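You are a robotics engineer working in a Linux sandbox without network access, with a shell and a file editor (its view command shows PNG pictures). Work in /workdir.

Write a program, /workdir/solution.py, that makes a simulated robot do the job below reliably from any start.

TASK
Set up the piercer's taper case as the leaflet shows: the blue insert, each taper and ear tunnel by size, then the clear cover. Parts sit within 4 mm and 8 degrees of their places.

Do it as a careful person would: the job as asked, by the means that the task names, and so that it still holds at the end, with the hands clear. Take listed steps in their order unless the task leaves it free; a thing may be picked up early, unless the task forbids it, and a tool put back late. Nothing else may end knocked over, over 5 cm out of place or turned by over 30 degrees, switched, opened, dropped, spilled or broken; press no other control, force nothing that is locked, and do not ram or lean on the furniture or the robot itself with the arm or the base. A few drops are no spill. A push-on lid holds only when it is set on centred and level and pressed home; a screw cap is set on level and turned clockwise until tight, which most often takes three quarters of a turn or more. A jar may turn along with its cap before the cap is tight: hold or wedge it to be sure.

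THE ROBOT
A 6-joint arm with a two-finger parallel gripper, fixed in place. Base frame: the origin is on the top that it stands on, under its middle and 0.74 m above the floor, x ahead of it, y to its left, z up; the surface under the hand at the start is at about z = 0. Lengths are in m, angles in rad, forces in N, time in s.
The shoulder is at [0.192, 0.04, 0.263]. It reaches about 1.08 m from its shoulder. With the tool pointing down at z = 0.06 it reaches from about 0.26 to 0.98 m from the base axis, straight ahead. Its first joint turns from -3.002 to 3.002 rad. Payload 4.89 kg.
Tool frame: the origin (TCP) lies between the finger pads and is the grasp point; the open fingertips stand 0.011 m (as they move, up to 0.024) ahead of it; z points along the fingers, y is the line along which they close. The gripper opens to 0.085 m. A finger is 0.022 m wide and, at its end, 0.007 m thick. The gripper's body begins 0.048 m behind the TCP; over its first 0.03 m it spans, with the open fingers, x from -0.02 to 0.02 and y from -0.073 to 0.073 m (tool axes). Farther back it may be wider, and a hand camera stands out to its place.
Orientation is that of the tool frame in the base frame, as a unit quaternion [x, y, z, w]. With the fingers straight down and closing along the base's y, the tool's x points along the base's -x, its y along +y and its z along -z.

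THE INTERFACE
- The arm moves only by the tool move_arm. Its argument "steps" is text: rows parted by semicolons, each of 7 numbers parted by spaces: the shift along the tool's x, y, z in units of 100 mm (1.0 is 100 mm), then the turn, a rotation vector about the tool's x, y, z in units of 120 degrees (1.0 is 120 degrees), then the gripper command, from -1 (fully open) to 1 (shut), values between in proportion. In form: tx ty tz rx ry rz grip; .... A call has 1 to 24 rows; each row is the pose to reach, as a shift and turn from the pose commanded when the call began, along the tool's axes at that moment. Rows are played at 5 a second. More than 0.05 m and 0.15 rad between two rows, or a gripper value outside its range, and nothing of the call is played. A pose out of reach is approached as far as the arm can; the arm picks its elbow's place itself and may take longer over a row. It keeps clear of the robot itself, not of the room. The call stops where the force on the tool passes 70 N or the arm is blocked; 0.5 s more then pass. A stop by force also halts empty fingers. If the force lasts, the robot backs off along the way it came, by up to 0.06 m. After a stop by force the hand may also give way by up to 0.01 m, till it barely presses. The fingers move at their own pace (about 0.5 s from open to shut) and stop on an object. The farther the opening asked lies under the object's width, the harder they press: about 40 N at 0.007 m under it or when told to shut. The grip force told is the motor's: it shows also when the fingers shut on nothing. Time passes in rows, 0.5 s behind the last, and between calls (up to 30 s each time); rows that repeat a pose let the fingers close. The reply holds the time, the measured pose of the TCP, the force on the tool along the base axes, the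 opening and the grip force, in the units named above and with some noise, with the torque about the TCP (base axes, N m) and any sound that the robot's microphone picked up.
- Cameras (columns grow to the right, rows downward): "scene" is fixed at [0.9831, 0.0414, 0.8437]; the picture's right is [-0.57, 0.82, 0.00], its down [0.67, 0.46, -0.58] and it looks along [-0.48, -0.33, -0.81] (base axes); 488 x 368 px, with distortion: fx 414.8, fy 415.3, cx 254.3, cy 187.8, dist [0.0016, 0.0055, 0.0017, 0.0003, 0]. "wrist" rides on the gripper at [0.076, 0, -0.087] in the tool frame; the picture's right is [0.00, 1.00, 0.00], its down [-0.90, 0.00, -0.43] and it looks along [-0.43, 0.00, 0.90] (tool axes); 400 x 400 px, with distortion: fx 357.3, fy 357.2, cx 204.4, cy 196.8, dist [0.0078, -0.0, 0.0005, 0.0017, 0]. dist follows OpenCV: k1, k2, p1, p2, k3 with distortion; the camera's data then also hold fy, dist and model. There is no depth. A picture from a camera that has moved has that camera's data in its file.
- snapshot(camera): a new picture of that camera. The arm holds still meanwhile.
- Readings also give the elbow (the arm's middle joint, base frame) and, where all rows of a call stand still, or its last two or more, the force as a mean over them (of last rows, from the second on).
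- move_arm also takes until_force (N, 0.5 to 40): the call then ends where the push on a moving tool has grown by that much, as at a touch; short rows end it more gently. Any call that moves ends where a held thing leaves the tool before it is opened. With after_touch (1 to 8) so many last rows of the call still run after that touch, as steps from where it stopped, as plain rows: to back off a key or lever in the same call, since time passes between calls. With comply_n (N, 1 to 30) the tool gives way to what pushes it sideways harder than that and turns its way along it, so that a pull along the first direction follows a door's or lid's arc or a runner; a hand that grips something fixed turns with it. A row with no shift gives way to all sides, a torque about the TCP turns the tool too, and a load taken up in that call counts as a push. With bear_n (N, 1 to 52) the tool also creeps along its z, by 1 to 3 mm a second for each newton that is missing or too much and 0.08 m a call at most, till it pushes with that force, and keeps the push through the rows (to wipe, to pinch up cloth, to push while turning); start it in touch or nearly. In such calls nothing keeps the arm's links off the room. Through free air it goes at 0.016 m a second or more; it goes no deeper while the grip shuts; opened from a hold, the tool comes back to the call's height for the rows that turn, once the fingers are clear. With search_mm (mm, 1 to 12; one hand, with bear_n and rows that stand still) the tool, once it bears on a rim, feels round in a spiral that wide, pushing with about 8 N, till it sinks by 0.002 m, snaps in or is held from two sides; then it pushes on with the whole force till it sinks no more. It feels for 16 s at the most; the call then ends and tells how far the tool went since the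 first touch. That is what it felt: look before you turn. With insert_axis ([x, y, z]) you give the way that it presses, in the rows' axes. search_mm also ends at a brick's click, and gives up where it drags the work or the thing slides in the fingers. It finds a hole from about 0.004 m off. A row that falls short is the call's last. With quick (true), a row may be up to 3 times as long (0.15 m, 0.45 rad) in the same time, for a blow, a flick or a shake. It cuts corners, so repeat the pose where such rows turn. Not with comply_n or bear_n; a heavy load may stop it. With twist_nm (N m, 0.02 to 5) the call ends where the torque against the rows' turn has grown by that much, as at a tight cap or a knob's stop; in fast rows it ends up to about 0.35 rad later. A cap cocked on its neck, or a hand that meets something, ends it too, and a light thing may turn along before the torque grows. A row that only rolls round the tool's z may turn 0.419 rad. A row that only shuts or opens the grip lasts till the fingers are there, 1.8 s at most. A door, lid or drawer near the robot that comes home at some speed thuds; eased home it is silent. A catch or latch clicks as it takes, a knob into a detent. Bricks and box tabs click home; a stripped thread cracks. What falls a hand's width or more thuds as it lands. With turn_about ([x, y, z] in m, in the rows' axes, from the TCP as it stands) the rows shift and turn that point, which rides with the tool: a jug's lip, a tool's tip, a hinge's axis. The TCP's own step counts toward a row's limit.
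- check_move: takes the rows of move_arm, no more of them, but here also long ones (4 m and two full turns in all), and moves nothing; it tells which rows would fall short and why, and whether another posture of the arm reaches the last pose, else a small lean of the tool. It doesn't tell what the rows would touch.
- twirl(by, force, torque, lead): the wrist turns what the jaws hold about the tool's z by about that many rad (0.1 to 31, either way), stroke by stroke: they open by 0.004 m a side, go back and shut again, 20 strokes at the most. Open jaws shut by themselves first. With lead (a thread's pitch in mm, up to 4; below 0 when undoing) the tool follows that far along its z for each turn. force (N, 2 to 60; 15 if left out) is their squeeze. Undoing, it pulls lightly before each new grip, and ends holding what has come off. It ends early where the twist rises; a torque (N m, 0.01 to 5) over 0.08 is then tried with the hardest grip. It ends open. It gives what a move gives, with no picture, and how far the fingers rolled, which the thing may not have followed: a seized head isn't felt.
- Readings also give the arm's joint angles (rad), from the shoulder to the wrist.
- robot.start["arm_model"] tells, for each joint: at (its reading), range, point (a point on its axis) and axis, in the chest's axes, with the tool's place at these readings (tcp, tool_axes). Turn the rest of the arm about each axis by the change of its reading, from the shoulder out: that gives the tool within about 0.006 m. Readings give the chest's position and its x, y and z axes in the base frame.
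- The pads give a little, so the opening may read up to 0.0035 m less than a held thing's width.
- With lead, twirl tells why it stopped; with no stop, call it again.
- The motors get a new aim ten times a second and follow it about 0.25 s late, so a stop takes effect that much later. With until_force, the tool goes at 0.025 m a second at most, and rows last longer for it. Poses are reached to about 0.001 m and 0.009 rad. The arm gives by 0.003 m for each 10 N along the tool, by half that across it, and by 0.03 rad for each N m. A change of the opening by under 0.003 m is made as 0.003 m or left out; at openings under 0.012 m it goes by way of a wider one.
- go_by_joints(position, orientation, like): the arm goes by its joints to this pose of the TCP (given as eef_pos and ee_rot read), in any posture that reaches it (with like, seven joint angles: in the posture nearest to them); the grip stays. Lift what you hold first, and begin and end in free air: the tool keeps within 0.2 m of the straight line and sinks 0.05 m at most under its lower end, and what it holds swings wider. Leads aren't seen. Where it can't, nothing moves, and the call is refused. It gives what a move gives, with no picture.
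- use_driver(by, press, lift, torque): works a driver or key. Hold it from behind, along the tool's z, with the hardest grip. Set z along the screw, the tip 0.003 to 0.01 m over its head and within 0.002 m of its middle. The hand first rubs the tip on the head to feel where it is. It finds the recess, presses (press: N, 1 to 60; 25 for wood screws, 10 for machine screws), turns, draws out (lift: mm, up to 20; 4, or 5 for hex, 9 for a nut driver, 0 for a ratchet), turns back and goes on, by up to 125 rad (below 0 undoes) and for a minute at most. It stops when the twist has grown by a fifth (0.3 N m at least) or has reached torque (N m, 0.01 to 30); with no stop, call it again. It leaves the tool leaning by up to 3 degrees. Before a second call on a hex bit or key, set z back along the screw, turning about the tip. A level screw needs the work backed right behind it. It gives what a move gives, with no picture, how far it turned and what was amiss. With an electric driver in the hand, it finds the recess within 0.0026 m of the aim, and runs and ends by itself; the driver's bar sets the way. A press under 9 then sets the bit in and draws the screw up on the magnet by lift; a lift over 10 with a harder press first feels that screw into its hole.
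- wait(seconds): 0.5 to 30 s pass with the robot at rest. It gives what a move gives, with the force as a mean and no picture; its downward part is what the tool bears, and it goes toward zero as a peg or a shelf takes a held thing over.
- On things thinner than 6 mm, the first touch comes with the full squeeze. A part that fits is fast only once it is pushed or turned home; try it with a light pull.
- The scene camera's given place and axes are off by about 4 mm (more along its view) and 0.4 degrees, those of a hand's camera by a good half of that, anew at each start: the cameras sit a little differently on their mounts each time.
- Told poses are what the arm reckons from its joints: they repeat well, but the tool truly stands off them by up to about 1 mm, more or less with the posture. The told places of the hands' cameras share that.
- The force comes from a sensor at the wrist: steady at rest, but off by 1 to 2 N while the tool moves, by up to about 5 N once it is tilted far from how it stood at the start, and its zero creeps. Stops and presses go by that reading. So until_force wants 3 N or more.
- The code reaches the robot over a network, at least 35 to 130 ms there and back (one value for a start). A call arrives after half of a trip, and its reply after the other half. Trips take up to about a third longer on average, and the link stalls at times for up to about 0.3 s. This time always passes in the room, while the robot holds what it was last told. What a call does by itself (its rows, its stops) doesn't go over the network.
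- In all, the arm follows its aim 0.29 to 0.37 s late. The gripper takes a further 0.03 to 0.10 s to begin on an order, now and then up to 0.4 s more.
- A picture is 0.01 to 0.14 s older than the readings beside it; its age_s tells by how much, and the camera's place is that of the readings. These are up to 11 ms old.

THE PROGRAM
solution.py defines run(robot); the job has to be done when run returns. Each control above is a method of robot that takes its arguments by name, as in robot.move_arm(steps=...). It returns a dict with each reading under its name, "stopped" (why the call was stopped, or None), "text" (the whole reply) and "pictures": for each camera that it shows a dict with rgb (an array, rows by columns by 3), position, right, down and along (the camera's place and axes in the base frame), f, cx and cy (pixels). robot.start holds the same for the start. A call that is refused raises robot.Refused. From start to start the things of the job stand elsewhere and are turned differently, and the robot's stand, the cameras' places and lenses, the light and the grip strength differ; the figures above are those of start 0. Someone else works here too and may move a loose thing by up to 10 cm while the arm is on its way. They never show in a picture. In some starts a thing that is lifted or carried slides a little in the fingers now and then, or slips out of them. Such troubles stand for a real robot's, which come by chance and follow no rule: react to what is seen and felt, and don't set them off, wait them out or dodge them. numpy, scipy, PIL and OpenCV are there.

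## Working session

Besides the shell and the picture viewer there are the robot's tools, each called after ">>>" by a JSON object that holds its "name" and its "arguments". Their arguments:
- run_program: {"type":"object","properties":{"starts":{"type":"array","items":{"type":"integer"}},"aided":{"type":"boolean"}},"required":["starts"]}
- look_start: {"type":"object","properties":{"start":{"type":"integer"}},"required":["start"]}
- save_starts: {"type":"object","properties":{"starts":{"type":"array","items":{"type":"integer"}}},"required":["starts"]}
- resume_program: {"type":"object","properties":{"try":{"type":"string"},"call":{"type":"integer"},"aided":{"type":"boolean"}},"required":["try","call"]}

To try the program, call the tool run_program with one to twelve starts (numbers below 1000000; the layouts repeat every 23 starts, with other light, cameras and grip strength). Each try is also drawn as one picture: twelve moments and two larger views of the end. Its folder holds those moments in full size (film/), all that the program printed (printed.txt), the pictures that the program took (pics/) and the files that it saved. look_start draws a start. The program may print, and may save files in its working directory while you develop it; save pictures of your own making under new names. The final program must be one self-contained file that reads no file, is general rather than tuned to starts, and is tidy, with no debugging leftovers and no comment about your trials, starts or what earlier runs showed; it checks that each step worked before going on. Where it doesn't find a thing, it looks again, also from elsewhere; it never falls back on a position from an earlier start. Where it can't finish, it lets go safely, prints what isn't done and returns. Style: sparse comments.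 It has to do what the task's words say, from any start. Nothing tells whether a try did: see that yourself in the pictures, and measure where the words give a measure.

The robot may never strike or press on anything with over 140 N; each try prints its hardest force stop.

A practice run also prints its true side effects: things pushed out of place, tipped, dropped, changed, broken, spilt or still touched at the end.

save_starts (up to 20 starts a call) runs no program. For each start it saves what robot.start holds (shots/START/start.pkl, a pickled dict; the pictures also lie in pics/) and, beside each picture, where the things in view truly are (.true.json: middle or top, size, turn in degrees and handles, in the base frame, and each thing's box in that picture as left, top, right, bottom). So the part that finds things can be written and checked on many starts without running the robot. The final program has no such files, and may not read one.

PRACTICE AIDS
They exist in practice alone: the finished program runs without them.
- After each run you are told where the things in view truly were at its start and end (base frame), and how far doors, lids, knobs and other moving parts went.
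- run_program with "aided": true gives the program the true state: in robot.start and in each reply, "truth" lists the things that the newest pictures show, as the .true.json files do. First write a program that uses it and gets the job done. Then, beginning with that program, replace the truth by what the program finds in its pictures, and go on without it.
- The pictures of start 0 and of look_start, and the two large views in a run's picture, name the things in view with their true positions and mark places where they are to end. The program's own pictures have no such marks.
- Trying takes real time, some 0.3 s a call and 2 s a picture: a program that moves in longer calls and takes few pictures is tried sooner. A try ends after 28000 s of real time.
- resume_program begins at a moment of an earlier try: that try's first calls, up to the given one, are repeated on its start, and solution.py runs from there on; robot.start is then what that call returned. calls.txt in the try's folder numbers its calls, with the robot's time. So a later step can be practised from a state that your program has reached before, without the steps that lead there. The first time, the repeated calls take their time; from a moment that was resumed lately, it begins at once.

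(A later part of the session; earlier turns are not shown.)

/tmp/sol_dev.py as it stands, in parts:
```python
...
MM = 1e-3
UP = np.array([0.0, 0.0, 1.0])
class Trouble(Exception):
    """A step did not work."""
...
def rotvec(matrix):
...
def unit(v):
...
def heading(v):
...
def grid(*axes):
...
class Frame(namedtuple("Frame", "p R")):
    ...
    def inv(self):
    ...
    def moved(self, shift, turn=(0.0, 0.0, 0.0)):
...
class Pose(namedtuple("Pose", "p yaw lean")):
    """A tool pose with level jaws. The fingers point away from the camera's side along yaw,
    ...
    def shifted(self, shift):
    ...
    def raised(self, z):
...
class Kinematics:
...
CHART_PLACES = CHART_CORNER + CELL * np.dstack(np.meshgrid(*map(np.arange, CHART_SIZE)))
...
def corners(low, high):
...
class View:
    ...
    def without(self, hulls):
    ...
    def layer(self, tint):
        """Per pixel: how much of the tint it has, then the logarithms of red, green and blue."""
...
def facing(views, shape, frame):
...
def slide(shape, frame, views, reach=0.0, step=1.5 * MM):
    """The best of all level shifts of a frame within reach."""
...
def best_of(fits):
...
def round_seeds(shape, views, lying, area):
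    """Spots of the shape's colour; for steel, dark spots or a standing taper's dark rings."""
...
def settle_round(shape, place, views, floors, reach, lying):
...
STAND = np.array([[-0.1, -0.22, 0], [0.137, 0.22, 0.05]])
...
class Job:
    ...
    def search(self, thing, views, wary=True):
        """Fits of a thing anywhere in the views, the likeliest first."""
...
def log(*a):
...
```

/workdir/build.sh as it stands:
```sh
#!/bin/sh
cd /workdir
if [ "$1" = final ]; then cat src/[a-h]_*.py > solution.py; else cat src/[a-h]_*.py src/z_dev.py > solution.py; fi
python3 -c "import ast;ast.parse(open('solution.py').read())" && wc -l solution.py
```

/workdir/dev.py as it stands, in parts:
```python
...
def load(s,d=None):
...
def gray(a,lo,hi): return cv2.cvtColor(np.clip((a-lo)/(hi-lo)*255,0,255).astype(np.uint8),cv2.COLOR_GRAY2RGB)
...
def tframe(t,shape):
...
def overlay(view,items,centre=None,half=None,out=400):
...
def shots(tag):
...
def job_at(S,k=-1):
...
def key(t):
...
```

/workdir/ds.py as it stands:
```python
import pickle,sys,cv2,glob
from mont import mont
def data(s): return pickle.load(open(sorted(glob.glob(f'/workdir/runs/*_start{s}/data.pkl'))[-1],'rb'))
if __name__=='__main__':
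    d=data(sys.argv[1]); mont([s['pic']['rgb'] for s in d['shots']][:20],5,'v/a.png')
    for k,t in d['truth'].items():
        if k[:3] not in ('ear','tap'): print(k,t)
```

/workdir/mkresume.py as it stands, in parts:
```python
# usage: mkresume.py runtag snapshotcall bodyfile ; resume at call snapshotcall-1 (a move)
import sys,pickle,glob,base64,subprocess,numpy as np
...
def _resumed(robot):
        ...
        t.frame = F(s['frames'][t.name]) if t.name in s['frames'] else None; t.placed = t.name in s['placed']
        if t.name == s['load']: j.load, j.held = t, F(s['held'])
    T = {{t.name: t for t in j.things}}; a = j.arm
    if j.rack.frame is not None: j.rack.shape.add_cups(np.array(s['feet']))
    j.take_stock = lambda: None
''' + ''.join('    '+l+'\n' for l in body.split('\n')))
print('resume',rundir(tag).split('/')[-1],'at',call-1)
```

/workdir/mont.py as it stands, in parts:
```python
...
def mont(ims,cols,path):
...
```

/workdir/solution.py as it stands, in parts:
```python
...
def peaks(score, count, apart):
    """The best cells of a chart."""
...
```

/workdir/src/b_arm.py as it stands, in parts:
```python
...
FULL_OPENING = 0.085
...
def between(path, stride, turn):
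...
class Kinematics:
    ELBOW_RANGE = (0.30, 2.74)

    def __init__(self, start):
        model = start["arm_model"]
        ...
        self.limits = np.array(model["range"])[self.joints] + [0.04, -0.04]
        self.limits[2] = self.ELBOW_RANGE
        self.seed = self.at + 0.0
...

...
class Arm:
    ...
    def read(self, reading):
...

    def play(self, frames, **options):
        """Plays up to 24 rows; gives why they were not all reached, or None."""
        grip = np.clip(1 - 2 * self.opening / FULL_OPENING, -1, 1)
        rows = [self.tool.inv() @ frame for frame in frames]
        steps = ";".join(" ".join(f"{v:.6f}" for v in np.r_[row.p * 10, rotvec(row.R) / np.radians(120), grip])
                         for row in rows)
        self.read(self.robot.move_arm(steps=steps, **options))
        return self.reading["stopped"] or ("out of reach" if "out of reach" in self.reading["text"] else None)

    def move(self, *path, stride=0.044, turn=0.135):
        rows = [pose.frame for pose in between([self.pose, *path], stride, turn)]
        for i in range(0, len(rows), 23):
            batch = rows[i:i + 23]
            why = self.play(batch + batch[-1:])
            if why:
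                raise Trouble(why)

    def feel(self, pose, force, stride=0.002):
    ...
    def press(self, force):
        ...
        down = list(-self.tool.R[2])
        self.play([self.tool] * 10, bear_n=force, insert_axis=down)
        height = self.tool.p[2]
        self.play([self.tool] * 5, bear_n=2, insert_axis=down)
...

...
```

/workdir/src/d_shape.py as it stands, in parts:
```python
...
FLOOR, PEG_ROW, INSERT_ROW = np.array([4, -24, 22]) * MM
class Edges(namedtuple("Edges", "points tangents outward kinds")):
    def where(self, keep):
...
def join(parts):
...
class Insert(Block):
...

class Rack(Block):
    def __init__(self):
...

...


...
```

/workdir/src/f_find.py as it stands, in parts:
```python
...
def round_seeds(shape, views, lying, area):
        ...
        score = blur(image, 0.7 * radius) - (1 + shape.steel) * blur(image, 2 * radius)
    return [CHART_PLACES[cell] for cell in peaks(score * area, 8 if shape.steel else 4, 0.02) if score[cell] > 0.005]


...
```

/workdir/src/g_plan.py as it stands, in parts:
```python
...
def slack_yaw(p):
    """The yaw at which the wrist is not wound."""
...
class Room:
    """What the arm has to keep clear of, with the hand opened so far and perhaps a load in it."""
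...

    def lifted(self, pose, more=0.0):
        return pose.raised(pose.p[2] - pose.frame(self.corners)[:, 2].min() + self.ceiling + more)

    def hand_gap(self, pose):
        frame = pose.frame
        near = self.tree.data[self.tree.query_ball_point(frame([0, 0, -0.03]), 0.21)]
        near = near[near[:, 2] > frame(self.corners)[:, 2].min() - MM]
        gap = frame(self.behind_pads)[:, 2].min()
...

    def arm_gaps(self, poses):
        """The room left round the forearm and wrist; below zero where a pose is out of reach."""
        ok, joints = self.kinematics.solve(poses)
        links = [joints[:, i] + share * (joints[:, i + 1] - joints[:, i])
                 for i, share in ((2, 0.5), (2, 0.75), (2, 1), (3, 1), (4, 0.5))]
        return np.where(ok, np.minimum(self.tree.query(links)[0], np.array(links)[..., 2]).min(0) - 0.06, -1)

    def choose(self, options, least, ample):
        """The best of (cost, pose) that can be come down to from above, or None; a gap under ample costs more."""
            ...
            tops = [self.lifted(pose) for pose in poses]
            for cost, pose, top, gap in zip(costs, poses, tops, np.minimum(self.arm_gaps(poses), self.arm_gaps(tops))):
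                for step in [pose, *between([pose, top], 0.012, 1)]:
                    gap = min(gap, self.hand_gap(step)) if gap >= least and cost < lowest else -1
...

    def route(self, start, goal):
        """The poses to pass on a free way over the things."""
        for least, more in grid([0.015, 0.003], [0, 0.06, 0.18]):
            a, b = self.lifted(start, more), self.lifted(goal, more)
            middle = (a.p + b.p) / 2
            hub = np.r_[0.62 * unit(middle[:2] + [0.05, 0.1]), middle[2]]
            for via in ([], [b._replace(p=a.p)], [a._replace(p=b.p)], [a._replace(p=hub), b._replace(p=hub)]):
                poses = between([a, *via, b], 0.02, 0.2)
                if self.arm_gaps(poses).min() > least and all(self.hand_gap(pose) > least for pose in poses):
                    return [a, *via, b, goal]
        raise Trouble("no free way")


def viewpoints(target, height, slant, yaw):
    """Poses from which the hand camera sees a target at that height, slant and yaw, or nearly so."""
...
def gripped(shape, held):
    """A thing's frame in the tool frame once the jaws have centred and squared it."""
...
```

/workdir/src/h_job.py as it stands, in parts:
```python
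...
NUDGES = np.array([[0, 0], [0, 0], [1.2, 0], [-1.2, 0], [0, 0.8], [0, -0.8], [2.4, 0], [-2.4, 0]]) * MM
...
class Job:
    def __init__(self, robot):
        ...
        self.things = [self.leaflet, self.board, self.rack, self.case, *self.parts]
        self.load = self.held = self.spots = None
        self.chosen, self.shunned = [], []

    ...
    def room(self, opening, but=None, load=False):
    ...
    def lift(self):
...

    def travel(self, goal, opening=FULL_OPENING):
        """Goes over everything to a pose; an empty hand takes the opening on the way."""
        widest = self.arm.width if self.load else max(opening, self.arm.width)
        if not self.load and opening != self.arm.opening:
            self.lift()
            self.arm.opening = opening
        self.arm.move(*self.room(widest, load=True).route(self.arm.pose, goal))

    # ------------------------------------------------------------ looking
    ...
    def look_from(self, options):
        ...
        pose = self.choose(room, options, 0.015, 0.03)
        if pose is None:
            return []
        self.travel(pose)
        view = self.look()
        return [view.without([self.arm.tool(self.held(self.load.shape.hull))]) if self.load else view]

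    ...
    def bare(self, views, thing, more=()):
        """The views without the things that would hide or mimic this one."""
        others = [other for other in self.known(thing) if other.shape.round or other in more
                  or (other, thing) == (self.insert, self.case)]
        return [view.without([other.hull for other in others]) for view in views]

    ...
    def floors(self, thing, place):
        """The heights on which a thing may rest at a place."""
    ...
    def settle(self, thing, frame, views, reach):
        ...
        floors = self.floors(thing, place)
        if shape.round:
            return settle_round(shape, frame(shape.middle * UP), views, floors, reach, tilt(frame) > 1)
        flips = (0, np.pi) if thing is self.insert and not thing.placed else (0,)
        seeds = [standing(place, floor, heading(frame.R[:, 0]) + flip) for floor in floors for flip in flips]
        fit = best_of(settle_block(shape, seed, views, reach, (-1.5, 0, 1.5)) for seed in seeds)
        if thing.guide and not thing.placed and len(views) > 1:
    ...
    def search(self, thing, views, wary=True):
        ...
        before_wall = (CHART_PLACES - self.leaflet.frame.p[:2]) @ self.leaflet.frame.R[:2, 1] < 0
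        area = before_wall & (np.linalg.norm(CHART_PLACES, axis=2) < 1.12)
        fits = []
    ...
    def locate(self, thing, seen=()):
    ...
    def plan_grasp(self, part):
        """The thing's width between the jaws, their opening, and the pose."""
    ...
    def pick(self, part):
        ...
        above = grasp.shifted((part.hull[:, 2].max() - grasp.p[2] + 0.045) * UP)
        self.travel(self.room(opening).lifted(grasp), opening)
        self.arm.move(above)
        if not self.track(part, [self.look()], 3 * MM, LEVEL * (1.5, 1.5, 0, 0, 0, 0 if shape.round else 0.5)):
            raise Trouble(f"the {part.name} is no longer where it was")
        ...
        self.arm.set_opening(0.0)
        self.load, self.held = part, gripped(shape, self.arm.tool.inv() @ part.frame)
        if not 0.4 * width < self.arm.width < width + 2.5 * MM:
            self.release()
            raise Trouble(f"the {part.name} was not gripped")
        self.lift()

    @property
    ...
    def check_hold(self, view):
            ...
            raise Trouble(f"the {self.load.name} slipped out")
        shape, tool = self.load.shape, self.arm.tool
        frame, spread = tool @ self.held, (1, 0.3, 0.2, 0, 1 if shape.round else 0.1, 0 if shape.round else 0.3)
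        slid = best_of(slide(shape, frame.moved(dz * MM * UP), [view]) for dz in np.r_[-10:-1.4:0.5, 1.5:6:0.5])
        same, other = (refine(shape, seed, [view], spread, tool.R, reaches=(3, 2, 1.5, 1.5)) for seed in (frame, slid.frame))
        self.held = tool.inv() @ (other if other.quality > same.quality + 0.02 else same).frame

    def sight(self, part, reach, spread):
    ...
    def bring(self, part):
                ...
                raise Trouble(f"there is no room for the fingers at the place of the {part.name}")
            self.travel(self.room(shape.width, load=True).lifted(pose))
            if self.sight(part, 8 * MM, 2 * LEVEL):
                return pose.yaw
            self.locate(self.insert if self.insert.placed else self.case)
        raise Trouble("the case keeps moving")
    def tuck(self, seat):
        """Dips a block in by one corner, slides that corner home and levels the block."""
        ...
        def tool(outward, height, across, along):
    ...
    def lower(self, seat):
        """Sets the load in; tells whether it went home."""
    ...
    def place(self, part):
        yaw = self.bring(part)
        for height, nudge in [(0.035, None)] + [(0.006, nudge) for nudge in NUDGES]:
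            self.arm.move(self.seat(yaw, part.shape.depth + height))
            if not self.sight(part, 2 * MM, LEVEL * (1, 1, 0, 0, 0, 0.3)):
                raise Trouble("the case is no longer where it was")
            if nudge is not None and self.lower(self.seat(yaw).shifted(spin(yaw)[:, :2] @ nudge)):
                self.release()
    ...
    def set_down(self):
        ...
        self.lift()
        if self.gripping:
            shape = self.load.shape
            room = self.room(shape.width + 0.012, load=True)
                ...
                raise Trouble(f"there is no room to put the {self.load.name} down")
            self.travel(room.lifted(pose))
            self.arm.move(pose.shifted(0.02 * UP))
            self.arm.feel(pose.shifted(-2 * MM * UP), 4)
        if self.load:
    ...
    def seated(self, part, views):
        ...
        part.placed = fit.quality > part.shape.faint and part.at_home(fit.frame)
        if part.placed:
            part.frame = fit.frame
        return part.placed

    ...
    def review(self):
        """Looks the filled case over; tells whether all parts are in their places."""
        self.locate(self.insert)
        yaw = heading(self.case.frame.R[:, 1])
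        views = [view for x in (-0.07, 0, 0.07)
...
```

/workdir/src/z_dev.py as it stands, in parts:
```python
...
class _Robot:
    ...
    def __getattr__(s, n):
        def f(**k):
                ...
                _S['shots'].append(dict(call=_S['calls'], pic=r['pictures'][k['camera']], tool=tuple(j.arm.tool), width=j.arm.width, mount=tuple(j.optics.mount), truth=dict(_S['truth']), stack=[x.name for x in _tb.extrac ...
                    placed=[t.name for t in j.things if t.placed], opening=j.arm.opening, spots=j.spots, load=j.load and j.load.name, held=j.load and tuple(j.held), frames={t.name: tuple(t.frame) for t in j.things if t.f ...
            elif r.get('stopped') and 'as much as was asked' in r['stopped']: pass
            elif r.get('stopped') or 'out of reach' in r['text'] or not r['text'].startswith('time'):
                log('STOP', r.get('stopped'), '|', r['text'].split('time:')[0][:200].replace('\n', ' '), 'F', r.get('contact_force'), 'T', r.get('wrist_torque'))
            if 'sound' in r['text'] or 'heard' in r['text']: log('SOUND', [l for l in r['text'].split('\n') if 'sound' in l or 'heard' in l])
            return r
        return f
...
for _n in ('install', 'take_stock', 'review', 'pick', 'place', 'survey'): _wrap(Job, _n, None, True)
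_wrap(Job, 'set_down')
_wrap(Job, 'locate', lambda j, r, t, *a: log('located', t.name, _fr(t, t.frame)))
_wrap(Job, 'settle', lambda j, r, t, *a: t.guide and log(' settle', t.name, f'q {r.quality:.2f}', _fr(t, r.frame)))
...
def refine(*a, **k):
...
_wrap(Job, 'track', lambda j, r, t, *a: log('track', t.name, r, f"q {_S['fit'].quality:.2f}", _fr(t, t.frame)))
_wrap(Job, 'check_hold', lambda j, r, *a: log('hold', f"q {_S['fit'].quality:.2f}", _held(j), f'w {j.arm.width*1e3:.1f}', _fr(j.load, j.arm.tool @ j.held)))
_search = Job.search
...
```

```bash
cd /workdir && for d in runs/012_* runs/015_*; do python3 - "$d" <<'EOF'
import re,sys,numpy as np
d=sys.argv[1]; cur=''
for l in open(d+'/log.txt'):
    m=re.search(r'\] +(install|pick|place|review)(.*?) t=',l)
    if m: cur=m.group(1)+m.group(2)
    m=re.search(r'\[(\d+)\] +TRUTH (.*) moved (\[.*?\]) -> (\[.*?\]) tilt (\d+)',l)
    if m and m.group(2) not in('capsule cup',):
        a,b=np.array(eval(m.group(3))),np.array(eval(m.group(4)))
        if np.linalg.norm(a-b)>0.008 and a[2]<0.06 and abs(a[2]-b[2])<.004 and re.search('taper|tunnel|insert|case|cover|board|rack|leaflet',m.group(2)): print(d[5:],m.group(1),'during',cur,'|',m.group(2),a,'->',b)
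EOF
done | head -40; cat > t20.py <<'EOF'
import pickle,numpy as np
np.set_printoptions(precision=2,suppress=True,linewidth=200)
R=pickle.load(open('cache/holdrows.pkl','rb')); dzs=np.r_[-10:6:0.5]
for kind in ('taper','tunnel','insert','cover'):
    r=[x for x in R if x['load'].endswith(kind) and x['n']==1]
    g=np.array([max(x['dzq'])-x['dzq'][20] for x in r]); b=np.array([dzs[np.argmax(x['dzq'])] for x in r]); t=np.array([x['true'][2] for x in r])
    print(kind,'gain pct',np.percentile(g,[50,90,100]),'best dz pct',np.percentile(b,[0,10,50,90,100]))
    for k in np.argsort(-g)[:6]: print('   ',r[k]['run'],r[k]['call'],'gain %.2f best %.1f true %.1f q %.2f'%(g[k],b[k],t[k],max(r[k]['dzq'])))
EOF
python3 t20.py
```

```text
015_start8 279 during place 20 mm taper | 20 mm taper [ 0.601 -0.005  0.012] -> [0.381 0.09  0.011]
015_start8 280 during install 20 mm taper | 20 mm taper [0.381 0.09  0.011] -> [0.233 0.13  0.011]
015_start8 284 during install 20 mm taper | 20 mm taper [0.233 0.13  0.011] -> [0.243 0.127 0.011]
015_start9 269 during place 18 mm taper | 18 mm taper [ 0.794 -0.153  0.01 ] -> [ 0.814 -0.135  0.01 ]
015_start9 633 during pick 20 mm ear tunnel | 20 mm ear tunnel [ 0.472 -0.015  0.008] -> [ 0.504 -0.091  0.008]
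015_start9 634 during pick 20 mm ear tunnel | 20 mm ear tunnel [ 0.504 -0.091  0.008] -> [ 0.509 -0.102  0.008]
taper gain pct [0.04 0.26 0.5 ] best dz pct [-2.   0.   0.5  1.5  2.5]
    015_start8 132 gain 0.50 best 1.5 true 1.5 q 0.31
    015_start10 193 gain 0.47 best 1.5 true -0.0 q 0.33
    015_start10 106 gain 0.44 best 1.5 true 0.3 q 0.33
    015_start2 178 gain 0.41 best -2.0 true -1.7 q 0.35
    015_start2 236 gain 0.38 best 1.5 true 0.6 q 0.46
    012_start2 163 gain 0.32 best 1.0 true 0.2 q 0.40
tunnel gain pct [0.01 0.1  0.49] best dz pct [-10.     0.     0.5    1.35   2.5 ]
    012_start1 451 gain 0.49 best 2.0 true 2.5 q 0.65
    012_start1 233 gain 0.44 best 2.5 true 1.4 q 0.52
    015_start0 281 gain 0.21 best 1.5 true 0.9 q 0.53
    015_start3 288 gain 0.13 best 1.5 true 0.4 q 0.58
    015_start10 351 gain 0.12 best -8.0 true 0.4 q 0.05
    015_start1 602 gain 0.11 best 1.5 true 0.8 q 0.36
insert gain pct [0.02 0.07 0.18] best dz pct [-2.5 -0.5  0.5  1.   1. ]
    015_start0 71 gain 0.18 best -2.5 true -2.8 q 0.62
    015_start8 97 gain 0.07 best 1.0 true 0.5 q 0.70
    015_start3 55 gain 0.07 best 1.0 true 0.0 q 0.68
    015_start8 56 gain 0.05 best 1.0 true 0.3 q 0.66
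    012_start9 53 gain 0.03 best 1.0 true -0.0 q 0.65
    015_start4 56 gain 0.03 best -0.5 true -0.3 q 0.69
cover gain pct [0.01 0.01 0.02] best dz pct [-0.5  -0.05  0.5   0.5   0.5 ]
    015_start7 499 gain 0.02 best 0.5 true 0.7 q 0.75
    015_start10 586 gain 0.01 best 0.5 true 0.1 q 0.72
    015_start9 707 gain 0.01 best -0.5 true 0.0 q 0.67
    015_start0 590 gain 0.01 best 0.5 true -0.3 q 0.61
    015_start11 730 gain 0.01 best 0.5 true 0.2 q 0.74
    015_start4 459 gain 0.01 best 0.5 true 0.3 q 0.70
```

```bash
cd /workdir && cp -r src src_v2 && python3 - <<'EOF'
import re
def sub(path, *pairs):
    s = open(path).read()
    for a, b in pairs:
        assert s.count(a) == 1, (path, a, s.count(a))
        s = s.replace(a, b)
    open(path, 'w').write(s)

sub('src/b_arm.py',
('''    ELBOW_RANGE = (0.30, 2.74)

''', '''    # The first three joints keep the arm off the robot's body within these ranges.
    CLEAR_RANGES = ((-1.8, 1.8), (-0.55, 1.9), (0.3, 2.73))

'''),
('self.limits[2] = self.ELBOW_RANGE', 'self.limits[:3] = self.CLEAR_RANGES'),
('''    def play(self, frames, **options):
        """Plays up to 24 rows; gives why they were not all reached, or None."""
        grip = np.clip(1 - 2 * self.opening / FULL_OPENING, -1, 1)
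        rows = [self.tool.inv() @ frame for frame in frames]
        steps = ";".join(" ".join(f"{v:.6f}" for v in np.r_[row.p * 10, rotvec(row.R) / np.radians(120), grip])
                         for row in rows)
        self.read(self.robot.move_arm(steps=steps, **options))
        return self.reading["stopped"] or ("out of reach" if "out of reach" in self.reading["text"] else None)

    def move(self, *path, stride=0.044, turn=0.135):
        rows = [pose.frame for pose in between([self.pose, *path], stride, turn)]
        for i in range(0, len(rows), 23):
            batch = rows[i:i + 23]
            why = self.play(batch + batch[-1:])
            if why:
                raise Trouble(why)
''', '''    def steps(self, frames):
        grip = np.clip(1 - 2 * self.opening / FULL_OPENING, -1, 1)
        rows = [self.tool.inv() @ frame for frame in frames]
        return ";".join(" ".join(f"{v:.6f}" for v in np.r_[row.p * 10, rotvec(row.R) / np.radians(120), grip])
                        for row in rows)

    def can_follow(self, path):
        rows = [pose.frame for pose in between([self.pose, *path], 1.0, 1.0)]
        return "fall short" not in self.robot.check_move(steps=self.steps(rows))["text"]

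    def play(self, frames, **options):
        """Plays up to 24 rows; gives why they were not all reached, or None."""
        self.read(self.robot.move_arm(steps=self.steps(frames), **options))
        return self.reading["stopped"] or ("out of reach" if "out of reach" in self.reading["text"] else None)

    def move(self, *path):
        """Follows a path, at half the pace with the fingers shut on something."""
        rows = [pose.frame for pose in between([self.pose, *path], 0.044 if self.opening else 0.022, 0.135)]
        for i in range(0, len(rows), 23):
            batch = rows[i:i + 23]
            why = self.play(batch + batch[-1:])
            if why:
                raise Trouble(f"the move ended early ({why.split(';')[0]})")
'''),
('''        self.play([self.tool] * 10, bear_n=force, insert_axis=down)
''', '''        for share in (0.4, 0.7, 1.0):
            self.play([self.tool] * 6, bear_n=share * force, insert_axis=down)
'''))

sub('src/d_shape.py',
('''class Rack(Block):''', '''class LinedCase(Case):
    """The case with the insert in it."""
    plain, faint, seat = 0.55, 0.35, np.array([0, INSERT_ROW, FLOOR])

    def __init__(self):
        super().__init__()
        self.insert = Insert()
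        self.tint = self.insert.tint

    def edges(self, eye):
        lining = self.insert.edges(eye - self.seat)
        aside = np.any(np.abs(self.marks.points - self.seat)[:, :2] > self.insert.high[:2] + 8 * MM, 1)
        return join([self.marks.where(aside), lining._replace(points=lining.points + self.seat)])

    def chart(self, views):
        return self.insert.chart(views)

    def pattern(self, points):
        return self.insert.pattern(points - self.seat[:2])


class Rack(Block):'''))

sub('src/g_plan.py',
('''    def lifted(self, pose, more=0.0):
        return pose.raised(pose.p[2] - pose.frame(self.corners)[:, 2].min() + self.ceiling + more)
''', '''    def height(self, pose):
        return pose.frame(self.corners)[:, 2].min()

    def lifted(self, pose, level=None):
        return pose.raised(pose.p[2] - self.height(pose) + (level or self.ceiling))
'''),
('near = near[near[:, 2] > frame(self.corners)[:, 2].min() - MM]', 'near = near[near[:, 2] > self.height(pose) - under]'),
('def hand_gap(self, pose):', 'def hand_gap(self, pose, under=MM):'),
('''        """The room left round the forearm and wrist; below zero where a pose is out of reach."""
''', '''        """For each pose: whether it is in reach, and the room left round the forearm and wrist."""
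'''),
('return np.where(ok, np.minimum(self.tree.query(links)[0], np.array(links)[..., 2]).min(0) - 0.06, -1)',
 'return ok, np.minimum(self.tree.query(links)[0], np.array(links)[..., 2]).min(0) - 0.06'),
('''            for cost, pose, top, gap in zip(costs, poses, tops, np.minimum(self.arm_gaps(poses), self.arm_gaps(tops))):
''', '''            gaps = np.where(*self.arm_gaps([*poses, *tops]), -1).reshape(2, -1).min(0)
            for cost, pose, top, gap in zip(costs, poses, tops, gaps):
'''),
('''    def route(self, start, goal):
        """The poses to pass on a free way over the things."""
        for least, more in grid([0.015, 0.003], [0, 0.06, 0.18]):
            a, b = self.lifted(start, more), self.lifted(goal, more)
            middle = (a.p + b.p) / 2
            hub = np.r_[0.62 * unit(middle[:2] + [0.05, 0.1]), middle[2]]
            for via in ([], [b._replace(p=a.p)], [a._replace(p=b.p)], [a._replace(p=hub), b._replace(p=hub)]):
                poses = between([a, *via, b], 0.02, 0.2)
                if self.arm_gaps(poses).min() > least and all(self.hand_gap(pose) > least for pose in poses):
                    return [a, *via, b, goal]
        raise Trouble("no free way")
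''', '''    def routes(self, start, goal):
        """Free ways from above one pose to above another. A load is kept low where there is room."""
        low = [(0.015, level) for level in (0.045, 0.105) if len(self.solids) > 1]
        for least, level in [*low, *grid([0.015, 0.003], self.ceiling + np.array([0, 0.06, 0.18]))]:
            a, b = self.lifted(start, level), self.lifted(goal, level)
            middle = (a.p + b.p) / 2
            hub = np.r_[0.62 * unit(middle[:2] + [0.05, 0.1]), middle[2]]
            vias = [[], [b._replace(p=a.p)], [a._replace(p=b.p)], [a._replace(p=hub), b._replace(p=hub)]]
            under = MM if level >= self.ceiling else least
            for via in vias[:4 if level >= self.ceiling else 3]:
                poses = between([a, *via, b], 0.01 if level < self.ceiling else 0.02, 0.2)
                if all(min(self.height(pose) - 0.01, self.hand_gap(pose, under)) > least for pose in poses):
                    if self.arm_gaps(poses)[1].min() > least:
                        yield [a, *via, b]
'''))

sub('src/h_job.py',
('''    def travel(self, goal, opening=FULL_OPENING):
        """Goes over everything to a pose; an empty hand takes the opening on the way."""
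        widest = self.arm.width if self.load else max(opening, self.arm.width)
        if not self.load and opening != self.arm.opening:
            self.lift()
            self.arm.opening = opening
        self.arm.move(*self.room(widest, load=True).route(self.arm.pose, goal))
''', '''    def way_to(self, goal, opening=FULL_OPENING):
        """A way to above a pose, or None. An empty hand is lifted and takes the opening as it goes."""
        widest = self.arm.width if self.load else max(opening, self.arm.width)
        if not self.load and opening != self.arm.opening:
            self.lift()
            self.arm.opening = opening
        ways = islice(self.room(widest, load=True).routes(self.arm.pose, goal), 12)
        return next((way for way in ways if self.arm.can_follow([*way, goal])), None)

    def travel(self, goal, *then, opening=FULL_OPENING):
        way = self.way_to(goal, opening)
        if way is None:
            raise Trouble("there is no free way")
        self.arm.move(*way, *then)
'''),
('''        if pose is None:
            return []
        self.travel(pose)
''', '''        way = pose and self.way_to(pose)
        if not way:
            return []
        self.arm.move(*way, pose)
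'''),
('''                  or (other, thing) == (self.insert, self.case)]''', '''                  or (other, thing, other.placed) == (self.insert, self.case, False)]'''),
('''        area = before_wall & (np.linalg.norm(CHART_PLACES, axis=2) < 1.12)''',
 '''        area = before_wall & (np.linalg.norm(CHART_PLACES, axis=2) < 1.12) & (CHART_PLACES[..., 0] > 0.1)'''),
('''        self.travel(self.room(opening).lifted(grasp), opening)
        self.arm.move(above)
''', '''        self.travel(grasp, above, opening=opening)
'''),
('''        self.load, self.held = part, gripped(shape, self.arm.tool.inv() @ part.frame)
''', '''        self.load, self.grip = part, gripped(shape, self.arm.tool.inv() @ part.frame)
        self.held = self.grip
'''),
('''            raise Trouble(f"the {part.name} was not gripped")
        self.lift()
''', '''            raise Trouble(f"the {part.name} was not gripped")
'''),
('self.load = self.held = self.spots = None', 'self.load = self.grip = self.held = self.spots = None'),
('''        shape, tool = self.load.shape, self.arm.tool
        frame, spread = tool @ self.held, (1, 0.3, 0.2, 0, 1 if shape.round else 0.1, 0 if shape.round else 0.3)
        slid = best_of(slide(shape, frame.moved(dz * MM * UP), [view]) for dz in np.r_[-10:-1.4:0.5, 1.5:6:0.5])
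        same, other = (refine(shape, seed, [view], spread, tool.R, reaches=(3, 2, 1.5, 1.5)) for seed in (frame, slid.frame))
        self.held = tool.inv() @ (other if other.quality > same.quality + 0.02 else same).frame
''', '''        frame = self.arm.tool @ self.grip
        same, *others = (slide(self.load.shape, frame.moved(dz * MM * UP), [view]) for dz in np.r_[0, -10:6:0.5])
        slid = best_of(others)
        self.held = self.arm.tool.inv() @ (slid if slid.quality > max(same.quality + 0.1, 0.2) else same).frame
'''),
('''            self.travel(self.room(shape.width, load=True).lifted(pose))
''', '''            self.travel(pose)
'''),
('self.locate(self.insert if self.insert.placed else self.case)', 'self.locate(self.case)'),
('''        if shape.round:
            self.arm.move(seat.shifted((shape.depth + 0.003) * UP))
        else:
            self.tuck(seat)
''', '''        self.arm.move(seat.shifted((shape.depth + 0.005) * UP))
        if not shape.round:
            self.tuck(seat)
'''),
('''        for height, nudge in [(0.035, None)] + [(0.006, nudge) for nudge in NUDGES]:
            self.arm.move(self.seat(yaw, part.shape.depth + height))
''', '''        for nudge in NUDGES:
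            self.arm.move(self.seat(yaw, part.shape.depth + 0.03))
'''),
('if nudge is not None and self.lower(', 'if self.lower('),
('''        self.lift()
        if self.gripping:
''', '''        if self.gripping:
'''),
('''            self.travel(room.lifted(pose))
            self.arm.move(pose.shifted(0.02 * UP))
''', '''            self.travel(pose, pose.shifted(0.02 * UP))
'''),
('''        if part.placed:
            part.frame = fit.frame
''', '''        if part.placed:
            part.frame, self.case.shape = fit.frame, LinedCase()
'''),
('''        self.locate(self.insert)
''', '''        self.locate(self.case)
'''))
sub('src/z_dev.py',
("log('hold', f\"q {_S['fit'].quality:.2f}\", _held(j),", "log('hold', f\"slid {(j.held.p - j.grip.p)[2]*1e3:.1f}\", _held(j),"),
("            elif r.get('stopped') and 'as much", "            elif n == 'check_move':\n                if 'fall short' in r['text']: log('CHECK', r['text'][:200])\n            elif r.get('stopped') and 'as much"),
("r['text'].split('time:')[0][:200].replace('\\n', ' ')", "[l for l in r['text'].split('\\n') if 'reach' in l]"),
("_wrap(Job, 'set_down')", "_wrap(Job, 'set_down')\n_wrap(Job, 'way_to', lambda j, r, *a: (j.load or not r) and log('way', r and (len(r), f'level {j.room(j.arm.width, load=True).height(r[-1])*1e3:.0f}')))"),
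("placed=[t.name", "grip=j.load and tuple(j.grip), placed=[t.name"))
sub('mkresume.py', ("j.load, j.held = t, F(s['held'])", "j.load, j.held, j.grip = t, F(s['held']), F(s['held'])"),
("    j.take_stock = lambda: None", "    j.take_stock = lambda: None\n    if j.insert.placed: j.case.shape = LinedCase()"))
EOF
cat t11.py
```

```text
from dev import *
for tag,name in (('012_start9','18 mm taper'),('012_start2','18 mm taper'),('012_start0','14 mm ear tunnel')):
    X=shots(tag); j=job_at(X); j.spots=np.array(X[-1]['spots'])
    x0=[y for y in X if y.get('spots') is not None][0]
    j.rack.shape.add_cups(j.rack.frame.inv()([x0['frames'][f'{10+2*i} mm taper'].p for i in range(6)]))
    part=[t for t in j.things if t.name==name][0]; shape=part.shape; t0=time.time()
    w,o,pose=j.plan_grasp(part); print(tag,w,o,pose.p*1e3,np.degrees([pose.yaw,pose.lean]),'station',(part.frame.inv()(pose.frame([0,0,.013])))*1e3,j.room(o,but=part).hand_gap(pose),time.time()-t0)
    j.load=part; j.held=gripped(shape,pose.frame.inv()@part.frame); print(j.held.p*1e3,np.degrees(upright_lean(shape,j.held)))
    room=j.room(shape.width+.012,load=True)
    gaps = room.tree.query(np.c_[j.spots, np.zeros(len(j.spots))])[0]
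    costs = 20 * np.maximum(0, shape.hull[:, 0].max() + 0.07 - gaps)
    costs += np.linalg.norm(j.spots - pose.p[:2], axis=1) + 3 * np.abs(np.hypot(*np.transpose(j.spots)) - 0.6)
    spots = [(costs[i], j.spots[i]) for i in np.argsort(costs)[:40:3]]
    p=j.choose(room,set_downs(shape,j.held,spots),0,.02); print(' down',p.p*1e3,np.degrees([p.yaw,p.lean]),room.hand_gap(p),np.degrees(tilt(p.frame@j.held)),time.time()-t0)
```

```bash
cd /workdir && cat > ed.py <<'EOF'
def sub(path, *pairs):
    s = open(path).read()
    for a, b in pairs:
        assert s.count(a) == 1, (path, a, s.count(a))
        s = s.replace(a, b)
    open(path, 'w').write(s)
EOF
python3 - <<'EOF'
from ed import sub
sub('src/g_plan.py',
('self.height(pose) - under]', 'self.height(pose) - MM]'),
('def hand_gap(self, pose, under=MM):', 'def hand_gap(self, pose):'),
('(0.045, 0.105)', '(0.055, 0.105)'),
('''            under = MM if level >= self.ceiling else least
            for via in vias[:4 if level >= self.ceiling else 3]:
                poses = between([a, *via, b], 0.01 if level < self.ceiling else 0.02, 0.2)
                if all(min(self.height(pose) - 0.01, self.hand_gap(pose, under)) > least for pose in poses):
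                    if self.arm_gaps(poses)[1].min() > least:
                        yield [a, *via, b]
''', '''            for via in vias[:3 if level < self.ceiling else 4]:
                poses = between([a, *via, b], 0.012, 0.15)
                if all(self.height(pose) > 0.025 and self.hand_gap(pose) > least for pose in poses):
                    if self.arm_gaps(poses)[1].min() > least:
                        yield [a, *via, b]
'''))
sub('src/h_job.py',
('part.shape.depth + 0.03))', 'part.shape.depth + 0.035))'),
('''            part.frame, self.case.shape = fit.frame, LinedCase()
''', '''            part.frame = fit.frame
        if part.placed and part is self.insert:
            self.case.shape = LinedCase()
'''))
EOF
cat > t21.py <<'EOF'
# offline: reach limits vs refusals; grasps for all layouts; lined case search
from dev import *
out,st=pickle.load(open('runs/017_start0/reach.pkl','rb')); B,OK=pickle.load(open('cache/reach.pkl','rb')); K=Kinematics(st)
room=Room(K,[],0.128,FULL_OPENING); first=[Pose(*b) for a,b in B]; ok,g=room.arm_gaps(first); h=np.array([room.hand_gap(p) for p in first])
bad=ok&(g>0)&(h>0); print('refused but accepted',bad.sum(),'of',len(bad))
for i in np.where(bad)[0]: print(first[i].p*1e3,np.degrees([first[i].yaw,first[i].lean]).round(),f'{g[i]*1e3:.0f} {h[i]*1e3:.0f}')
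r=type('R',(),{})()
for s in range(23):
    r.start=pickle.load(open(f'shots/{s}/start.pkl','rb')); j=Job(r); T={t.name:t for t in j.things}; tr={}
    import json
    for f in glob.glob(f'shots/{s}/**/*.true.json',recursive=True):
        d=json.load(open(f)); d=d if isinstance(d,list) else d.get('things',d)
        for t in d: tr[key(t)]=t
    for k,t in tr.items():
        if k in T: T[k].frame=tframe(t,T[k].shape)
    o=[]
    for p in j.parts:
        if p.frame is None or np.hypot(*p.frame.p[:2])>0.42: continue
        try: w,op,g=j.plan_grasp(p); o.append(f'{p.name[:5]}{p.name[-3:]}({p.frame.p[0]:.2f},{p.frame.p[1]:.2f}) lean {np.degrees(g.lean):.0f} views {sum(j.room(FULL_OPENING).choose([(c,q) for c,q in viewpoints(p.centre,p.shape.viewing_height,sl,slack_yaw(p.centre)+k) if q.p[2]>.13],.015,.03) is not None for sl,k in ((.55,-1.5),(.16,0),(.55,1.5)))}')
        except Trouble as e: o.append(f'{p.name} FAIL')
    print(s,o)
EOF
python3 t21.py
```

```text
refused but accepted 5 of 466
[206.37 -64.61 167.8 ] [-60. -25.] 22 4
[268.77 323.48 401.45] [-26.  12.] 232 402
[ 142.56 -171.12  113.96] [-205.   33.] 22 30
[217.54 231.48 320.96] [-89.  24.] 185 127
[207.43 119.85 207.92] [ 95. -31.] 38 17
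0 ['10 mmnel(0.32,-0.25) lean 0 views 3', '14 mmnel(0.26,-0.07) lean -30 views 3', '16 mmnel(0.25,-0.28) lean -20 views 3']
1 ['10 mmnel(0.34,-0.17) lean -5 views 3', '14 mmnel(0.28,-0.17) lean -10 views 3', '16 mmnel(0.32,-0.23) lean 10 views 3']
2 []
3 ['16 mmnel(0.32,-0.23) lean 0 views 3']
4 []
5 ['14 mmnel(0.31,-0.05) lean -20 views 3', '16 mmnel(0.24,-0.25) lean 0 views 3', '20 mmnel(0.36,-0.14) lean 0 views 3']
6 ['10 mmnel(0.33,-0.17) lean -5 views 3', '14 mmnel(0.19,-0.17) lean -20 views 3', '16 mmnel(0.30,-0.18) lean -10 views 3', '20 mmnel(0.37,-0.10) lean -5 views 3']
7 ['14 mmnel(0.38,-0.08) lean -5 views 3', '16 mmnel(0.34,-0.23) lean 0 views 3', '20 mmnel(0.39,-0.13) lean 0 views 3']
8 ['16 mmnel(0.35,-0.16) lean -5 views 3']
9 ['14 mmnel(0.34,-0.17) lean -5 views 3']
10 ['10 mmnel(0.35,-0.16) lean -5 views 3', '14 mmnel(0.33,-0.05) lean -15 views 3', '16 mmnel(0.31,-0.18) lean -5 views 3', '20 mmnel(0.39,-0.06) lean 0 views 3', 'coverver(0.29,-0.28) lean 0 views 3']
11 ['14 mmnel(0.32,-0.06) lean -15 views 3', '16 mmnel(0.30,-0.18) lean -5 views 3', '20 mmnel(0.39,-0.11) lean 0 views 3']
12 ['10 mmnel(0.27,-0.26) lean 0 views 3', '12 mmnel(0.40,-0.04) lean 0 views 3', '14 mmnel(0.12,-0.28) lean -5 views 3', '16 mmnel(0.24,-0.28) lean 0 views 3', '20 mmnel(0.27,-0.07) lean -25 views 3']
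13 ['10 mmnel(0.34,-0.20) lean 0 views 3', '14 mmnel(0.27,-0.28) lean 0 views 3', '16 mmnel(0.30,-0.18) lean -5 views 3', '20 mmnel(0.35,-0.13) lean -5 views 3']
14 ['10 mmnel(0.34,-0.24) lean 0 views 3', '14 mmnel(0.27,-0.06) lean -30 views 3', '16 mmnel(0.29,-0.25) lean 0 views 3', '20 mmnel(0.36,-0.02) lean -5 views 3']
15 []
16 ['10 mmnel(0.35,-0.19) lean 0 views 3', '12 mmnel(0.38,-0.08) lean -30 views 3', '14 mmnel(0.31,-0.27) lean 0 views 3', '16 mmnel(0.29,-0.16) lean -10 views 3', '20 mmnel(0.35,-0.09) lean -10 views 3']
17 ['14 mmnel(0.35,-0.06) lean -10 views 3', '16 mmnel(0.30,-0.17) lean -10 views 3', '20 mmnel(0.39,-0.04) lean 0 views 3']
18 ['14 mmnel(0.33,-0.07) lean 30 views 3']
19 []
20 ['10 mmnel(0.20,-0.28) lean 0 views 3', '12 mmnel(0.37,-0.13) lean 0 views 3', '14 mmnel(0.17,-0.22) lean -25 views 3', '16 mmnel(0.14,-0.29) lean -5 views 3', '18 mmnel(0.30,-0.26) lean 0 views 3', '20 mmnel(0.25,-0.19) lean -30 views 3']
21 ['14 mmnel(0.32,-0.14) lean -10 views 3', '16 mmnel(0.21,-0.25) lean -5 views 3']
22 ['14 mmnel(0.41,-0.06) lean 0 views 3']
```

```bash
cd /workdir && sed -i 's/CHART_PLACES\[..., 0\] > 0.1)/CHART_PLACES[..., 0] > 0.05)/' src/h_job.py && cat > t22.py <<'EOF'
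from dev import *
X=shots('015_start2'); V=[x['view'] for x in X if x['call']<=23]
k=[i for i,x in enumerate(X) if x['call']>=35][0]; j=job_at(X,k); t=j.tunnels[3]; t.frame=None
for th in j.tapers+j.tunnels[4:]: th.frame=None
views=[v.without([corners(*STAND)]) for v in j.bare(V,t,[j.leaflet,j.insert,j.case])]
before_wall = (CHART_PLACES - j.leaflet.frame.p[:2]) @ j.leaflet.frame.R[:2, 1] < 0
for lying in (0,1):
    for p in round_seeds(t.shape,views,lying,before_wall):
        f=settle_round(t.shape,p,views,j.floors(t,p),6*MM,lying); print(lying,p,f.quality,f.frame and f.frame.p)
print([(f.quality,f.frame.p) for f in islice(j.search(t,V),3)])
im=chart(views,lambda v:v.layer(t.shape.tint)[...,0].clip(0,1),[.011])
tr=tframe(X[-1]['truth']['16 mm ear tunnel'],t.shape)
ims=[overlay(v,[(t.shape,tr)],tr.p,40,300) for v in facing(views,t.shape,tr)]
mont(ims+[cv2.resize(gray(im,0,1),(375,300))[:,:300]],4,'m.png')
# lined case search from the review views
X=shots('015_start6'); k=[i for i,x in enumerate(X) if x['call']==529][0]; j=job_at(X,k); j.case.shape=LinedCase()
for t in j.things: t.placed=t.name in X[k]['placed']
print('true',X[k]['truth']['case'])
for name,V in (('close',[x['view'] for x in X if 517<x['call']<=523]),('mid',[x['view'] for x in X if 523<x['call']<=529]),('survey',[x['view'] for x in X if 547<x['call']<=569])):
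    print(name,[(round(f.quality,2),f.frame.p*1e3,round(np.degrees(heading(f.frame.R[:,0])))) for f in j.search(j.case,V)])
for t in j.tapers+j.tunnels: t.frame=None
print('unmasked',[(round(f.quality,2),f.frame.p*1e3,round(np.degrees(heading(f.frame.R[:,0])))) for f in j.search(j.case,V)])
EOF
python3 t22.py
```

```text
0 [ 0.   -0.29] 0.26165180206298827 [-0.   -0.29  0.  ]
0 [ 0.01 -0.27] 0.19788673761728648 [ 0.   -0.26  0.  ]
0 [ 0.99 -0.2 ] 0.25007638535968996 [ 0.99 -0.21  0.01]
0 [ 0.02 -0.28] 0.19080910050725364 [ 0.03 -0.29  0.  ]
1 [ 0.   -0.29] 0.31768006544846755 [ 0.01 -0.3   0.01]
1 [ 0.01 -0.27] 0.3788860968823703 [ 0.   -0.27  0.01]
1 [ 0.99 -0.2 ] 0.3233287236461901 [ 0.99 -0.21  0.02]
1 [ 0.02 -0.28] 0.43130158041125144 [ 0.02 -0.29  0.01]
[(np.float64(0.7212677876154582), array([ 0.38, -0.22,  0.01])), (np.float64(0.42675605738107025), array([ 0.51, -0.18,  0.02])), (np.float64(0.3284705977006392), array([ 0.38, -0.23,  0.01]))]
true {'name': 'taper case', 'centre': [0.598, -0.158, 0.007], 'size': [0.242, 0.116, 0.014], 'yaw': -180.0, 'tilt': 0, 'foot_top_z': [0.0, 0.014]}
close [(np.float64(0.76), array([ 598.46, -157.01,    0.  ]), 180), (np.float64(0.15), array([ 598.64, -201.09,    0.  ]), 0), (np.float64(0.13), array([ 635.72, -201.37,    0.  ]), 0)]
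mid [(np.float64(0.77), array([ 598.78, -157.11,    0.  ]), 180), (np.float64(0.18), array([ 598.81, -201.98,    0.  ]), 0), (np.float64(0.13), array([ 627.81, -202.  ,    0.  ]), 0)]
survey [(np.float64(0.71), array([ 598.41, -157.25,    0.  ]), 180), (np.float64(0.13), array([ 598.42, -203.11,    0.  ]), 1), (np.float64(0.09), array([ 629.51, -202.69,    0.  ]), 1)]
unmasked [(np.float64(0.68), array([ 598.38, -157.35,    0.  ]), 180), (np.float64(0.14), array([ 606.94, -201.55,    0.  ]), -1), (np.float64(0.14), array([ 641.31, -202.1 ,    0.  ]), -1)]
```

View /workdir/m.png

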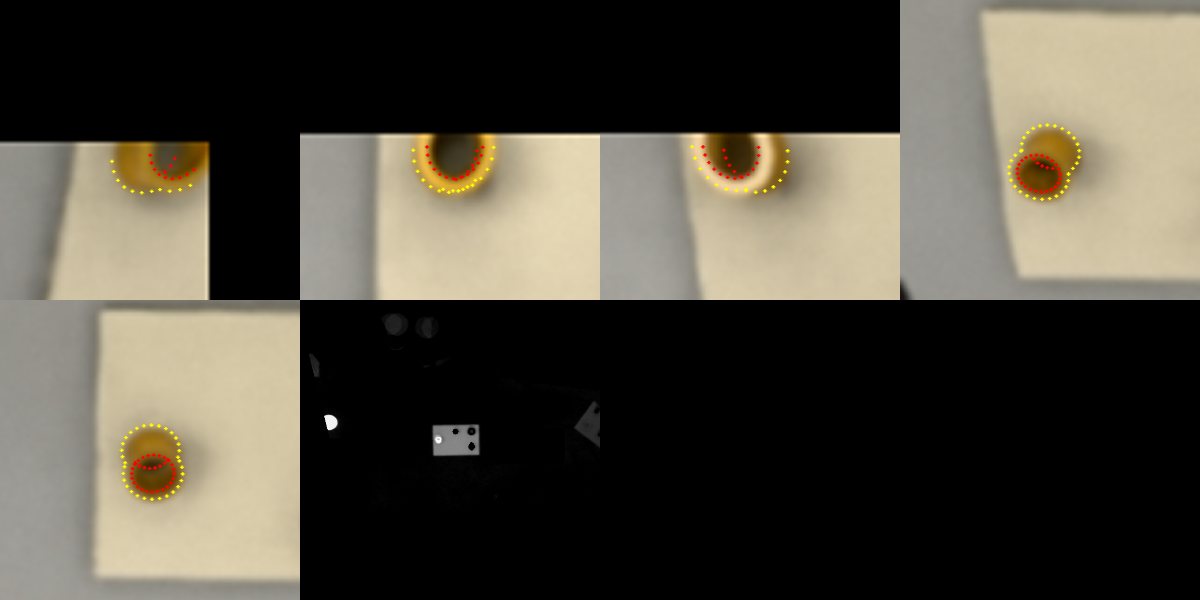

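```bash
cd /workdir && python3 - <<'EOF'
from ed import sub
sub('src/f_find.py', ('peaks(score * area, 8 if shape.steel else 4, 0.02)', 'peaks(score * area, 8, 0.02)'))
sub('src/d_shape.py', ('plain, faint, seat = 0.55, 0.35,', 'plain, faint, seat = 0.45, 0.3,'))
EOF
./build.sh && python3 -c "import ast;ast.parse(open('solution.py').read())"
```

```text
1578 solution.py
```

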